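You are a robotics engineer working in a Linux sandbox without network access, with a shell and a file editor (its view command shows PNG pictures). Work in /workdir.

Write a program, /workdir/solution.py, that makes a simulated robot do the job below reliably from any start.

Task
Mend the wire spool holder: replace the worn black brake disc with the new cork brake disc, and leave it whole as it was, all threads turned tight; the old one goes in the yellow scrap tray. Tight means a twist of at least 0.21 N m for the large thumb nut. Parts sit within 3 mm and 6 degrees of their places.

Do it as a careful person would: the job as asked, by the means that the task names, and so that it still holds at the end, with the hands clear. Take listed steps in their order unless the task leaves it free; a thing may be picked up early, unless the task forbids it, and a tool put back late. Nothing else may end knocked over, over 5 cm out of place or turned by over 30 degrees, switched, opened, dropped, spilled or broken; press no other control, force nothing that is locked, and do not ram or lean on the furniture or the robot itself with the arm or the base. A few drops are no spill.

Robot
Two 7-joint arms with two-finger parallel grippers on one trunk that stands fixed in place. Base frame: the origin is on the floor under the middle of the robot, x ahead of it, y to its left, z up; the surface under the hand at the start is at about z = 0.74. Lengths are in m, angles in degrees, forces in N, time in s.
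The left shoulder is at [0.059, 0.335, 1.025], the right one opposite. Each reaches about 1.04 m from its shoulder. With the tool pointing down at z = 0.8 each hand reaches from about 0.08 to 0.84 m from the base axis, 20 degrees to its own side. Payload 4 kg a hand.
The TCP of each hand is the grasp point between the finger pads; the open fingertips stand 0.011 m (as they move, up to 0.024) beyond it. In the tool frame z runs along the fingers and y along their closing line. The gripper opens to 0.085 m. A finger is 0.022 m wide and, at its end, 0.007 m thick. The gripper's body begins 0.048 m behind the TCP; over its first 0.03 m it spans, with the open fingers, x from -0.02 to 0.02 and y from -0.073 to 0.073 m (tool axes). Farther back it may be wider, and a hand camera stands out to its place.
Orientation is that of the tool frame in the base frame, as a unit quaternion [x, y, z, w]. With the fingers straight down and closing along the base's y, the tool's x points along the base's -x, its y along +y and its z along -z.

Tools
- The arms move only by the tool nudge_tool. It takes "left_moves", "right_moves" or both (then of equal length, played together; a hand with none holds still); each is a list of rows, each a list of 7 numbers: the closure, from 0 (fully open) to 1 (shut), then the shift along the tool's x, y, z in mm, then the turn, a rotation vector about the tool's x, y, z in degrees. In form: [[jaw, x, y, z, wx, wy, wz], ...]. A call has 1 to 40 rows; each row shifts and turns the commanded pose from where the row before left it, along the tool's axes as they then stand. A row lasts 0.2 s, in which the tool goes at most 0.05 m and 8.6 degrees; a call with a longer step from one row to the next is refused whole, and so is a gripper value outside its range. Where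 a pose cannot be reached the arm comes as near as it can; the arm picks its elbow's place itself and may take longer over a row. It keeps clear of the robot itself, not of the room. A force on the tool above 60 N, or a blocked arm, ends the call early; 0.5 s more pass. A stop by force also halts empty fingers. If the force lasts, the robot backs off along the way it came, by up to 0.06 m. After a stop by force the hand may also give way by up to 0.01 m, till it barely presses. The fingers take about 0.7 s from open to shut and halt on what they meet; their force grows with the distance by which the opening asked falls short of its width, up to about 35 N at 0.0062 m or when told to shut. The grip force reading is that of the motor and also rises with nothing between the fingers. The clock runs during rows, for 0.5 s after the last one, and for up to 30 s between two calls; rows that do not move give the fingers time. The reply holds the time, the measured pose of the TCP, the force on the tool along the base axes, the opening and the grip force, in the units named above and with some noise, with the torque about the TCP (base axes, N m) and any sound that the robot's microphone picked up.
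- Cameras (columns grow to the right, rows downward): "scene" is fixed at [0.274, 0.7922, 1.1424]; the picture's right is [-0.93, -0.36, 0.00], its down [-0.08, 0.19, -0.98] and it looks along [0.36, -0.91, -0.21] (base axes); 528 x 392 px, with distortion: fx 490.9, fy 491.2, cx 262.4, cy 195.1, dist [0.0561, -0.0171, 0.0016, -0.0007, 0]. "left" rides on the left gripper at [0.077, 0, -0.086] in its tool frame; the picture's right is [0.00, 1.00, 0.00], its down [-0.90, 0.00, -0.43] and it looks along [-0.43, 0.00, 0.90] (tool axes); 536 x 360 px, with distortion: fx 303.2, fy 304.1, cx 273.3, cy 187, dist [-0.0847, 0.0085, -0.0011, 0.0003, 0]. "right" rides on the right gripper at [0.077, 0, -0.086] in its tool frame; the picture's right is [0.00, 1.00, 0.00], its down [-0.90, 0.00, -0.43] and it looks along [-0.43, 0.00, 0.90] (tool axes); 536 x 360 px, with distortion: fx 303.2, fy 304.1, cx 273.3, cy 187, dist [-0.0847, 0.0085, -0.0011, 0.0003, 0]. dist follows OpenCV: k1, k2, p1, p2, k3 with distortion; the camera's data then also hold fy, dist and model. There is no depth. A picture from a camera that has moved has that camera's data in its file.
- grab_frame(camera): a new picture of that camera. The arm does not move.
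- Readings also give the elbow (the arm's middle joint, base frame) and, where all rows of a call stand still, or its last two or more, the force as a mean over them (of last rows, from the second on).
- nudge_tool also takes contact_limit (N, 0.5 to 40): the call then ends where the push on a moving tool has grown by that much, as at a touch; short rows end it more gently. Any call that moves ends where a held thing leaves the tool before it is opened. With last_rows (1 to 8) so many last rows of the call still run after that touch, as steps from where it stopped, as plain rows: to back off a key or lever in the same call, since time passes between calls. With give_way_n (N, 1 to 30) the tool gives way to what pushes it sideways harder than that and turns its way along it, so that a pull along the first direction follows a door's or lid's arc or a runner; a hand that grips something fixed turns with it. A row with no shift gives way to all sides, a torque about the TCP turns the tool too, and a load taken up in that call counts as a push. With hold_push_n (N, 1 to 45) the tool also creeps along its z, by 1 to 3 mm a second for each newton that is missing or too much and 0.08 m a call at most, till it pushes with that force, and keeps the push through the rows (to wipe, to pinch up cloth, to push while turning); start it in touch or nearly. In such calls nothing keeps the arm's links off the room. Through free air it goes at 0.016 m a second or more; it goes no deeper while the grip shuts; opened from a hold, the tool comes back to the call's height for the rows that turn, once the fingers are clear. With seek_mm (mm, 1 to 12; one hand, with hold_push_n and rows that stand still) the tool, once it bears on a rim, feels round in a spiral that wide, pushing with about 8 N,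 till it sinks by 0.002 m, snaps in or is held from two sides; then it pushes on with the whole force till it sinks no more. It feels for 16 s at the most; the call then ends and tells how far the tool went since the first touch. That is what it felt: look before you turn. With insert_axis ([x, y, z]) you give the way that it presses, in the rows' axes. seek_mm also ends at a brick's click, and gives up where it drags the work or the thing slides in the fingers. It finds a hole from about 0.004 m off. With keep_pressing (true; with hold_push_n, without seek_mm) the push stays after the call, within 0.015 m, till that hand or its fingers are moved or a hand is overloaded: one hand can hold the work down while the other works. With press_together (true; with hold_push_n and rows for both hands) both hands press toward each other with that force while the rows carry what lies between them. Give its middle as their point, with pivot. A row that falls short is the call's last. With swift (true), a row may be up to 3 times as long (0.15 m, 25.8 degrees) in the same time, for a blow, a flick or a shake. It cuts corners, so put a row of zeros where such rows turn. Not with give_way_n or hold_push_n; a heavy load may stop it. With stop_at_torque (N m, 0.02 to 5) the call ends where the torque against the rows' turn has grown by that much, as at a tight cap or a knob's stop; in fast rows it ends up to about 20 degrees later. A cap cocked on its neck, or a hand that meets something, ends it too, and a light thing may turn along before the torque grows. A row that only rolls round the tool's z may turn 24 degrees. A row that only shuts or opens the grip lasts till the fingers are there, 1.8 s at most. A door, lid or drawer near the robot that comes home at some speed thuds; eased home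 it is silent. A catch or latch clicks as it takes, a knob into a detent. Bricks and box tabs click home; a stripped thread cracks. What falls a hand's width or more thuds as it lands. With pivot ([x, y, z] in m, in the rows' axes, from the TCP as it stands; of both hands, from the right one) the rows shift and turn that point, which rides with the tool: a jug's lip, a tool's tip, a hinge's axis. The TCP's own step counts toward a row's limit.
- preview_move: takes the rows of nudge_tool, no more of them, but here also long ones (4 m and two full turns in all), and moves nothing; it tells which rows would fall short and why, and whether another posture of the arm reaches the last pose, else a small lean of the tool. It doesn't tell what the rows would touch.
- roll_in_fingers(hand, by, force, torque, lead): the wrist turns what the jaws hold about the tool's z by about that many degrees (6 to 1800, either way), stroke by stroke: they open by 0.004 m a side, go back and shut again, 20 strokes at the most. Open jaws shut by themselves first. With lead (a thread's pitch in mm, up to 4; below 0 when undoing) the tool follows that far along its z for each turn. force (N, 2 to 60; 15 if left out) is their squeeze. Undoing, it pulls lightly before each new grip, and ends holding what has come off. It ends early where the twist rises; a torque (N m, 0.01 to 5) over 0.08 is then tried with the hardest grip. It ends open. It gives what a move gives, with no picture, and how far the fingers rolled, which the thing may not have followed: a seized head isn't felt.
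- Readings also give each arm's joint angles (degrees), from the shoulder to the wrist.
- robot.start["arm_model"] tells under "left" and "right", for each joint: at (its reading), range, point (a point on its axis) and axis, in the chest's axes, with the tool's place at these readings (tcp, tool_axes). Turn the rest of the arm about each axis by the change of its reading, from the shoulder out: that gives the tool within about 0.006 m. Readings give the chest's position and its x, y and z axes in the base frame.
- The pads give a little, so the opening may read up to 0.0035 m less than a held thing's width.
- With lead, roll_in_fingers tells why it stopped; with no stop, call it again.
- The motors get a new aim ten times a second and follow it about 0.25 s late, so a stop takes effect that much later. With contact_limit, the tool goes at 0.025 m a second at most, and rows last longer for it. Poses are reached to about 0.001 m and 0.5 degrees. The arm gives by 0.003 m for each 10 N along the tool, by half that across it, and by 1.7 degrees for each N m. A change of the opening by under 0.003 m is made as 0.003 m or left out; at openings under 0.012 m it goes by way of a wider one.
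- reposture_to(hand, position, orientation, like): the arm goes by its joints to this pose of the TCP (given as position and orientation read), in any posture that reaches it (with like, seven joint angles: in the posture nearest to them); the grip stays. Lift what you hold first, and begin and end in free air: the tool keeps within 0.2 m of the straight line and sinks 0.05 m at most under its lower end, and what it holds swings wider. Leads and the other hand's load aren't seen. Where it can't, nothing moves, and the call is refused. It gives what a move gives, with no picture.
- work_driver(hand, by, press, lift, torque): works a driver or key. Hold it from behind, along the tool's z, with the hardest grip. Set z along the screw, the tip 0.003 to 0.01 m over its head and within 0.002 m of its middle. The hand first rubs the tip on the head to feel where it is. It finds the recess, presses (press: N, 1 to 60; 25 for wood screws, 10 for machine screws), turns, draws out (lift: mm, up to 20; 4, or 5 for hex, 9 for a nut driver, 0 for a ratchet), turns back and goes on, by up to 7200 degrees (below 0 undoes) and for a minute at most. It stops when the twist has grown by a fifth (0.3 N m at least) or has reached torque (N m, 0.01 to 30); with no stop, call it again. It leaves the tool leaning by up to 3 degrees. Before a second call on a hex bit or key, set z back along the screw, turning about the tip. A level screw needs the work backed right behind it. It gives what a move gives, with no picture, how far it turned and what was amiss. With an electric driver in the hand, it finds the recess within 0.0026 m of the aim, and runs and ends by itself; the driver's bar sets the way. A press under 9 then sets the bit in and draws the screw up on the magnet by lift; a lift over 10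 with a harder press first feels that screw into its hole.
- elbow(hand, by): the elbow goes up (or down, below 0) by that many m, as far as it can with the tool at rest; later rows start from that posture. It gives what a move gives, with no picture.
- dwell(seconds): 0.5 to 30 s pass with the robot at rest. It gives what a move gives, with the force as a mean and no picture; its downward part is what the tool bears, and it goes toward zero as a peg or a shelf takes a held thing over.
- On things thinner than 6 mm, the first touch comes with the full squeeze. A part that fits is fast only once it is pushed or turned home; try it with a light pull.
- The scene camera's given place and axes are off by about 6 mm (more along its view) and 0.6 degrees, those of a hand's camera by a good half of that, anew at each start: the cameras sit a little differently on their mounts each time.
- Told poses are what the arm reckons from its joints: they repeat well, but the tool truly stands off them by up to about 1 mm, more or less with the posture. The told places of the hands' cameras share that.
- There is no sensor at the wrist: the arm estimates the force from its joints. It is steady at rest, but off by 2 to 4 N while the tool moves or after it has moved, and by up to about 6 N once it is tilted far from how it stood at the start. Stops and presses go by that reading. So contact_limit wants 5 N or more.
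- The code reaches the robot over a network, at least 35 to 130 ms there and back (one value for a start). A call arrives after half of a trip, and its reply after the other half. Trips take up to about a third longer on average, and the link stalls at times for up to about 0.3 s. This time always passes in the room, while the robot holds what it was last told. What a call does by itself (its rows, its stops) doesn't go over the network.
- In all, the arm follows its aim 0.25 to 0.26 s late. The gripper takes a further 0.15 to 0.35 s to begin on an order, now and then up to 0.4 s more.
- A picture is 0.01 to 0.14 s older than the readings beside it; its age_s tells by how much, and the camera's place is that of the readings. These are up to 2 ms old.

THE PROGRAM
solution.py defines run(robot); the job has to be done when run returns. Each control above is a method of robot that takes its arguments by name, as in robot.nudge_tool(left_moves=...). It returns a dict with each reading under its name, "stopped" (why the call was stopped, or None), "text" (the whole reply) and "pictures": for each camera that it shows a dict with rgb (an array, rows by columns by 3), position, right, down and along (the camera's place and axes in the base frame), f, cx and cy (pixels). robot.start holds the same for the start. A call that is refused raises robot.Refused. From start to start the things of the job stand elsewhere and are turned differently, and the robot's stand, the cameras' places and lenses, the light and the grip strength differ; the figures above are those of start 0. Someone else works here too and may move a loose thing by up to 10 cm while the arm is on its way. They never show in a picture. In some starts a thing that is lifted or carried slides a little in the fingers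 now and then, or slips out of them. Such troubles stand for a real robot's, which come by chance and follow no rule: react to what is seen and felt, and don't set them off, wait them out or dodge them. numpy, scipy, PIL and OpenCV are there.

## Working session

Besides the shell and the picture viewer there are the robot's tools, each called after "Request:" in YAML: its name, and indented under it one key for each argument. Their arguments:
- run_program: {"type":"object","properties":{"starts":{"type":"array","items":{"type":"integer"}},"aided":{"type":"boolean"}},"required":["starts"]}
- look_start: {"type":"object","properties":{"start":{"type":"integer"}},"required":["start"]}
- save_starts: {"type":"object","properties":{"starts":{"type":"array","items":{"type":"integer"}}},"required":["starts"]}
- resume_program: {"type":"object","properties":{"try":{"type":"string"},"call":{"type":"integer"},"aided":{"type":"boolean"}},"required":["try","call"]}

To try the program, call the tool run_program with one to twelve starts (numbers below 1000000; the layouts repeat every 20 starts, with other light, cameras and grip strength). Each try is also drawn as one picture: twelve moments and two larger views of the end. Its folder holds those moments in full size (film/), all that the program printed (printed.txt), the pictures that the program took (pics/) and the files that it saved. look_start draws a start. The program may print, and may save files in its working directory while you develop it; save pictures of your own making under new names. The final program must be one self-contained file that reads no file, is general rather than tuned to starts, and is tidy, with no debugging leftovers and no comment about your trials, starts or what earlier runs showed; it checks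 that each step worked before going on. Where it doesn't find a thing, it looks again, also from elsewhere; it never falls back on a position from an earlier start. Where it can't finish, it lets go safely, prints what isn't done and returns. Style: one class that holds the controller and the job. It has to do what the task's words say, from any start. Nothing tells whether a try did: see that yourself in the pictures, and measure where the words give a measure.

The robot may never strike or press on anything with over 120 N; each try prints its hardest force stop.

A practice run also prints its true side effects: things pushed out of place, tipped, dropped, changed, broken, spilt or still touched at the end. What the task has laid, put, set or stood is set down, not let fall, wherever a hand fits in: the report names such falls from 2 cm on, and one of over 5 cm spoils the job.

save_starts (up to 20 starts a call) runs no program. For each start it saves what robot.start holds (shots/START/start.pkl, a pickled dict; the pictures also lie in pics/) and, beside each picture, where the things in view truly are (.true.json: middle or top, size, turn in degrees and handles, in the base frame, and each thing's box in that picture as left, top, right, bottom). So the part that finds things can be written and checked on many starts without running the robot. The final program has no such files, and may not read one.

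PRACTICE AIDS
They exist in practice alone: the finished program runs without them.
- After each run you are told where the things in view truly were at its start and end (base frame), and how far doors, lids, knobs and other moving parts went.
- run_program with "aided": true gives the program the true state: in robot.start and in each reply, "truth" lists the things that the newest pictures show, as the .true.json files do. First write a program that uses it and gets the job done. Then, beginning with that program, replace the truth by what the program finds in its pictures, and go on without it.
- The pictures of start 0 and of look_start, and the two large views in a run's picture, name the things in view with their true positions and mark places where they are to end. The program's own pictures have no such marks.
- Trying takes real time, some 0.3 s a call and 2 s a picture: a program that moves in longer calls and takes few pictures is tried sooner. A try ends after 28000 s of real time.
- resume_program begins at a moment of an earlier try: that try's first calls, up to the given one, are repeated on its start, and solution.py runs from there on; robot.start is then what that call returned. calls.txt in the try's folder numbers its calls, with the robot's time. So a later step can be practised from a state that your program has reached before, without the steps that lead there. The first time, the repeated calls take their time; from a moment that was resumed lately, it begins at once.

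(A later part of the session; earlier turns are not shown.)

```bash
cd /workdir && sed -n 1205,1545p solution.py
```

```text
        position = self.grasp_at(name, self.seated(name), self.heading, SLANT)
        self.move(position * FLAT + OVER_Z * UP)
        self.creep_to(position[2])
        self.settle()
        self.close_on(name, self.seated(name))
        self.lift_off()

    def lower_onto_spindle(self, heading):
        """Threads the part in the hand over the spindle, down to where it comes to rest."""
        name, tilt = self.held.name, self.tilt_for(self.held.name)

        def over(gap):
            return self.tool_for(self.resting(name, self.holder.at, TIP_Z + gap), heading, tilt)

        def gap():
            return self.in_hand().at[2] - self.height(name) / 2 - self.landing(name)

        self.travel(over(max(0.02, self.height(name))), heading, tilt)
        view = self.look()
        if not self.check_hold(view) or self.lean(self.in_hand()) > 5:
            self.park()
            raise RuntimeError(f"the {name} is not upright in the fingers")
        if not tilt:
            holder = self.fit_holder([view], self.holder.at, self.holder.yaw, (0.004, 0.004))
            if holder.support < BORNE_OUT:
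                raise RuntimeError("the holder is no longer where it was")
            self.holder = holder
        self.move(over(0.005))
        self.settle(self.held.at)
        for _ in range(4):
            self.feel(-gap() - 0.008)
            if not -0.006 <= gap() <= 0.003:
                self.check_hold(self.look())
            if gap() < -0.006 or self.lean(self.in_hand()) > 15:
                break
            if gap() <= 0.003:
                return
            self.play([[self.jaw] + STILL] * 5, hold_push_n=5.0, seek_mm=3.0, insert_axis=(-self.pose()[1][2]).tolist())
            self.aim_here()
        raise RuntimeError(f"the {name} does not go onto the spindle")

    def put_on(self):
        """Lays the part in the hand on the stack and sees that it sits there."""
        name, tilt = self.held.name, self.tilt_for(self.held.name)
        self.lower_onto_spindle(self.heading_for(name, self.seated(name), tilt))
        self.let_go()
        self.stack.append(name)
        self.creep_to(OVER_Z, 12.0)
        if not self.find_on_spindle(self.look_at_holder(tilt), name, self.landing(name)):
            self.miss(name, self.holder.at, f"the {name} does not sit on the spindle")

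    # ---------------------------------------------------------------- the thumb nut

    def reach_round_nut(self, heading):
        """Sets the open fingers round the nut on the spindle; returns its pose."""
        self.set_jaw(PARTS["nut"].width + PLAY)
        view = self.look_at_holder(0.0, heading)
        fits = [self.find_on_spindle(view, "nut", PARTS["nut"].seat + turns * PITCH) for turns in (0, 3, THREAD_TURNS)]
        if not any(fits):
            self.miss("nut", self.holder.at, "the nut is not on the spindle")
        nut = max(filter(None, fits), key=lambda fit: fit.support)
        position = self.grasp_at("nut", nut, heading, 0.0)
        self.move(position * FLAT + OVER_Z * UP)
        self.creep_to(position[2])
        self.settle()
        return nut

    def thread_holds(self):
        """Tries with a light pull whether the nut in the fingers is on its thread."""
        start = self.aim[0]
        held = self.feel(0.009, 6.0) < 0.004
        if held:
            self.move(start, step=0.005)
        return held

    def regrip(self, heading):
        self.open_to(PARTS["nut"].width + PLAY)
        self.roll(heading)
        self.settle()

    def undo_nut(self):
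        """Unscrews the nut and lifts it off."""
        nut = self.reach_round_nut(STROKE[0])
        turns = (nut.at[2] - self.seated("nut").at[2]) / PITCH
        above = self.pose()[0][2] - nut.at[2]
        for _ in range(11):
            self.open_to(0.0)
            turns += self.roll(STROKE[1], PITCH) / 360
            if turns > THREAD_TURNS - 1.0 and not self.thread_holds():
                self.hold("nut", SimpleNamespace(at=self.pose()[0] - above * UP, axis=UP))
                self.lift_off()
                self.roll(HOME_HEADING)
                return
            self.regrip(STROKE[0])
        raise RuntimeError("the nut does not come off its thread")

    def start_nut(self):
        """Sets the nut on the spindle, starts it on its thread and runs it nearly down."""
        self.pick("nut")
        over = self.resting("nut", self.holder.at, TIP_Z + 0.02)
        self.travel(self.tool_for(over, HOME_HEADING, 0.0), HOME_HEADING, 0.0)
        self.roll(STROKE[1])
        self.lower_onto_spindle(STROKE[1])
        self.held = None
        self.stack.append("nut")
        centred = self.grasp_at("nut", self.resting("nut", self.holder.at, self.landing("nut")), STROKE[1], 0.0)
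        if np.linalg.norm(self.pose()[0] - centred) > 0.003:
            self.open_to(PARTS["nut"].width + PLAY)
            self.move(centred, step=0.005)
            self.settle()
            self.open_to(0.0)
        for _ in range(3):
            self.move(self.aim[0] - 0.0007 * UP)
            turns = self.roll(STROKE[0], PITCH) / 360
            if self.thread_holds():
                break
            self.feel(-0.015)
            self.regrip(STROKE[1])
            self.open_to(0.0)
        else:
            self.open_to(PARTS["nut"].width + PLAY)
            raise RuntimeError("the nut does not catch its thread")
        for _ in range(8):
            if turns + (STROKE[1] - STROKE[0]) / 360 > THREAD_TURNS - 0.4:
                break
            self.regrip(STROKE[1])
            self.open_to(0.0)
            turns += self.roll(STROKE[0], PITCH) / 360
        self.open_to(PARTS["nut"].width + PLAY)
        self.creep_to(OVER_Z, 12.0)

    def bears(self, twist, most):
        """Turns the nut on by at most so many degrees; returns whether the twist was reached."""
        reply = self.call("roll_in_fingers", hand="left", by=most, lead=1000 * PITCH, force=15, torque=twist)
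        return "rose to the torque" in (reply["stopped"] or "")

    def tighten_nut(self):
        """Turns the nut until it bears the twist, and sees that it is down on the stack."""
        self.reach_round_nut(0.0)
        borne = any(self.bears(twist, 720) for twist in TWISTS)
        for _ in range(2):
            self.bears(LAST_TWIST, 90)
        self.aim_here()
        self.open_to(PARTS["nut"].width + PLAY)
        self.creep_to(OVER_Z, 12.0)
        nut = self.find_on_spindle(self.look_at_holder(0.0, self.favoured), "nut", PARTS["nut"].seat)
        self.tight = bool(borne and nut and nut.at[2] - self.seated("nut").at[2] < 0.002)
        if not self.tight:
            raise RuntimeError("the nut is not tight")

    # ---------------------------------------------------------------- the job

    def survey(self):
        """Finds the holder, calibrates the camera on it, and finds the board, the tray and the cork disc."""
        self.play(self.rows_between(self.pose("right"), (RIGHT_HAND_ASIDE, self.axes(150.0, 0.0)), 0.0), "right")
        views, self.holder, self.mount = [], None, np.zeros(6)
        for view in self.lookouts():
            views.append(view)
            if self.holder is None:
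                self.balance(view)
                self.holder = self.find_holder(view)
            if self.holder and len(views) > 1:
                break
        else:
            raise RuntimeError("the holder is not in sight")
        self.map_board(views)
        slanted = (0.07, self.heading_for("spring", self.seated("spring"), SLANT), SLANT)
        for back, heading, tilt in (slanted, (0.0, HOME_HEADING, 0.0), (0.0, 20.0, 0.0), (0.0, STROKE[0], 0.0)):
            self.travel(self.holder.at - back * self.level(heading) + OVER_Z * UP, heading, tilt)
            views.append(self.look())
        holder = max((self.fit_holder(views[-4:], self.holder.at, self.holder.yaw + turn, (0.014, 0.014), True)
                      for turn in (0, 180)), key=lambda each: each.support)
        self.mount = holder.mount
        holder = self.fit_holder(views[-5:], holder.at, holder.yaw, (0.002, 0.002), True)
        if holder.support < BORNE_OUT:
            raise RuntimeError("the holder does not look as it should")
        self.holder, self.mount = holder, holder.mount
        self.map_board(views)

        def find_cork(view):
            return self.find_part(view, "cork disc")

        self.tray = next(filter(None, map(self.find_tray, views)), None) or self.search("tray", self.find_tray)
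        self.loose["cork disc"] = next(filter(None, map(find_cork, views)), None) or self.search("cork disc", find_cork)

    def in_tray(self, name):
        pose = self.loose.get(name)
        return bool(pose) and self.within(self.tray, TRAY_HALF - 0.6 * self.radius(name), pose.at)

    def scrap(self):
        """Lays the worn disc, which is in the hand, in the tray. It leans, and comes to rest on its front edge."""
        def plan(tilt):
            rise = self.radius("worn disc") * np.sin(np.radians(SLANT - tilt))
            return self.best_grasp("worn disc", self.resting("worn disc", self.tray.at, TRAY_FLOOR_Z + rise), tilt)

        for _ in range(4):
            grasp = min(map(plan, TRAY_TILTS), key=lambda each: each.cost - each.tilt / 30)
            if np.isinf(grasp.cost):
                raise RuntimeError("the hand does not fit into the tray")
            over = self.resting("worn disc", self.tray.at, TRAY_FLOOR_Z + 0.07)
            self.travel(self.tool_for(over, grasp.heading, grasp.tilt), grasp.heading, grasp.tilt)
            before, self.tray = self.tray, self.fit_tray(self.look(), self.tray) or self.search("tray", self.find_tray)
            if self.apart(self.tray, before) < 0.008:
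                self.set_down(self.tray.at, TRAY_FLOOR_Z, grasp.heading, grasp.tilt)
                return
        raise RuntimeError("the tray does not stand still")

    def strip_top(self):
        """Takes the top part off the spindle and lays it where it belongs for now."""
        name = self.stack[-1]
        if name == "nut":
            self.undo_nut()
        else:
            self.take_off()
        if self.held_poorly() and self.lean(self.in_hand()) <= 5 and name not in self.retaken:
            self.retaken.add(name)
            self.put_on()
        elif name == "worn disc":
            self.scrap()
        else:
            self.park()

    def recover(self):
        """After a step that did not work: gets clear, looks where things are, and empties the hand."""
        self.aim_here()
        if self.held and self.apart(self.in_hand(), self.holder) < 0.01:
            self.lift_off()
        elif not self.held and self.opening < 0.045:
            self.open_to(0.045)
        self.move(self.aim[0] * FLAT + max(self.aim[0][2], OVER_Z) * UP, step=0.005, contact_limit=20.0)
        self.go_home()
        view = self.look()
        self.holder = self.find_holder(view) or (self.holder if self.held else self.search("holder", self.find_holder))
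        self.tray = self.find_tray(view) or self.tray
        for name in set(self.loose) - self.fallen:
            self.loose[name] = self.find_part(view, name) or self.loose[name]
        if self.held:
            self.park()
        if not self.fallen:
            self.set_jaw(FULL_OPENING)
            self.look_at_holder(SLANT)

    def find_anywhere(self, name):
        """Looks closely at all that may be a part, from lookout to lookout, until it is found."""
        examined = []
        for view in self.lookouts():
            self.map_bench(view)
            for upright in self.poses_for(view, name):
                rough = self.fit_any_way_up([view], name, upright.at)
                if self.shows(view, name, rough) and all(self.apart(rough, other) > 0.01 for other in examined):
                    examined.append(rough)
                    if pose := self.examine(name, rough.at):
                        return pose
        raise RuntimeError(f"the {name} is not in sight")

    def find_fallen(self, name):
        """Looks for a part on the spindle, and else all over the bench."""
        self.set_jaw(FULL_OPENING)
        view = self.look_at_holder(SLANT)
        if any(self.find_on_spindle(view, name, rest) for rest in {PARTS[name].seat, self.landing(name)}):
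            self.stack.append(name)
            del self.loose[name]
        else:
            self.loose[name] = self.find_on_spindle(view, name, SHOULDER_Z) or self.find_anywhere(name)
        self.fallen.discard(name)

    def check_scrap(self):
        """Sees from above, with the hand clear, whether the worn disc still lies in the tray."""
        for view in self.lookouts():
            self.tray = self.find_tray(view) or self.tray
            if pose := self.find_part(view, "worn disc"):
                self.loose["worn disc"] = pose
                return self.in_tray("worn disc")
        return self.miss("worn disc", self.tray.at, "the worn disc is not in the tray")

    def next_step(self):
        """Does what is due; returns whether the job is done."""
        if self.tangled():
            self.go_home()
        if self.fallen:
            self.find_fallen(min(self.fallen))
        elif self.stack != MENDED[:len(self.stack)]:
            self.strip_top()
        elif not self.in_tray("worn disc"):
            self.pick("worn disc")
            self.scrap()
        elif self.stack == MENDED[:-1]:
            self.start_nut()
        elif self.stack != MENDED:
            self.pick(MENDED[len(self.stack)])
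            self.put_on()
        elif not self.tight:
            self.tighten_nut()
        else:
            return self.check_scrap()
        return False

    def give_up(self):
        """Sets down what is in the hand, draws back and says what is left to do."""
        try:
            self.aim_here()
            if self.held:
                self.feel(BENCH_Z - self.in_hand().at[2])
                self.let_go()
            elif self.opening < 0.045:
                self.open_to(0.045)
            self.move(self.aim[0] * FLAT + max(self.aim[0][2], OVER_Z + 0.03) * UP, step=0.005, contact_limit=20.0)
        except RuntimeError as trouble:
            print(f"While letting go: {trouble}.")
        left = [f"the {name} is not back on the spindle" for name in MENDED[1:] if name not in self.stack]
        left += ["the cork disc is not fitted"] * ("cork disc" not in self.stack)
        left += ["the worn disc is not in the tray"] * (not self.in_tray("worn disc"))
        left += ["the nut has not been tightened"] * (not self.tight)
        print("Not done: " + "; ".join(left or ["the last check"]) + ".")

    def mend(self):
        surveyed, setbacks, shaken = False, [], False
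        for _ in range(120):
            try:
                if not surveyed:
                    self.survey()
                    surveyed = True
                elif shaken:
                    self.recover()
                elif self.next_step():
                    print("The cork disc is fitted, the nut is tight and the worn disc lies in the tray.")
                    return
                shaken = False
            except RuntimeError as trouble:
                print(f"Setback: {trouble}.")
                # What goes wrong more than once is tried from another side.
                self.favoured = HOME_HEADING + (0.0, 30.0, -25.0, 55.0)[setbacks.count(str(trouble)) % 4]
                setbacks.append(str(trouble))
                shaken = True
                if len(setbacks) > MOST_SETBACKS:
                    break
        self.give_up()


def run(robot):
    SpoolHolderRepair(robot).mend()
```

View /workdir/runs/043_start130/film.png

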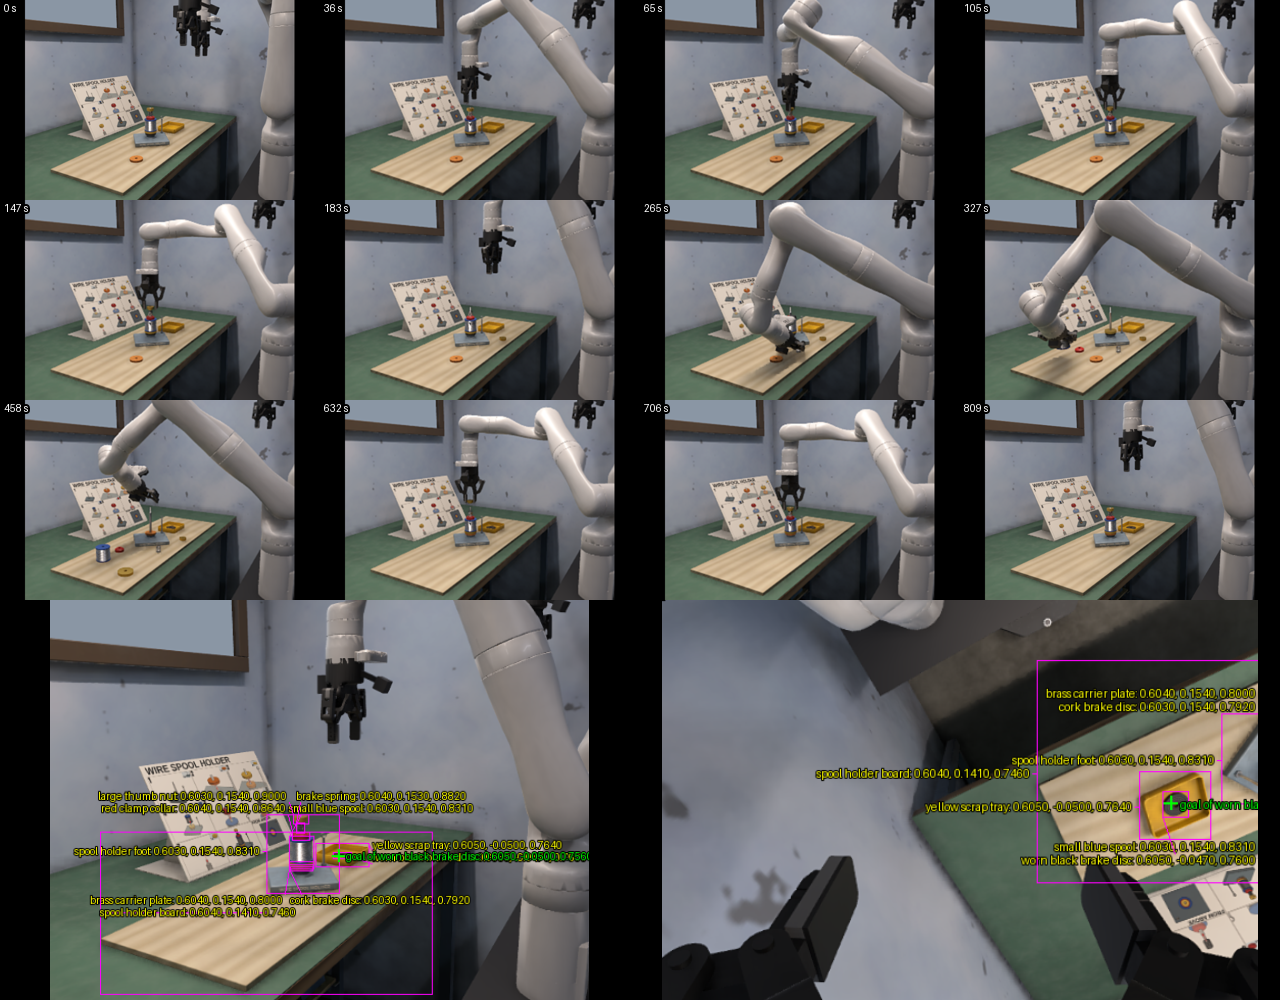

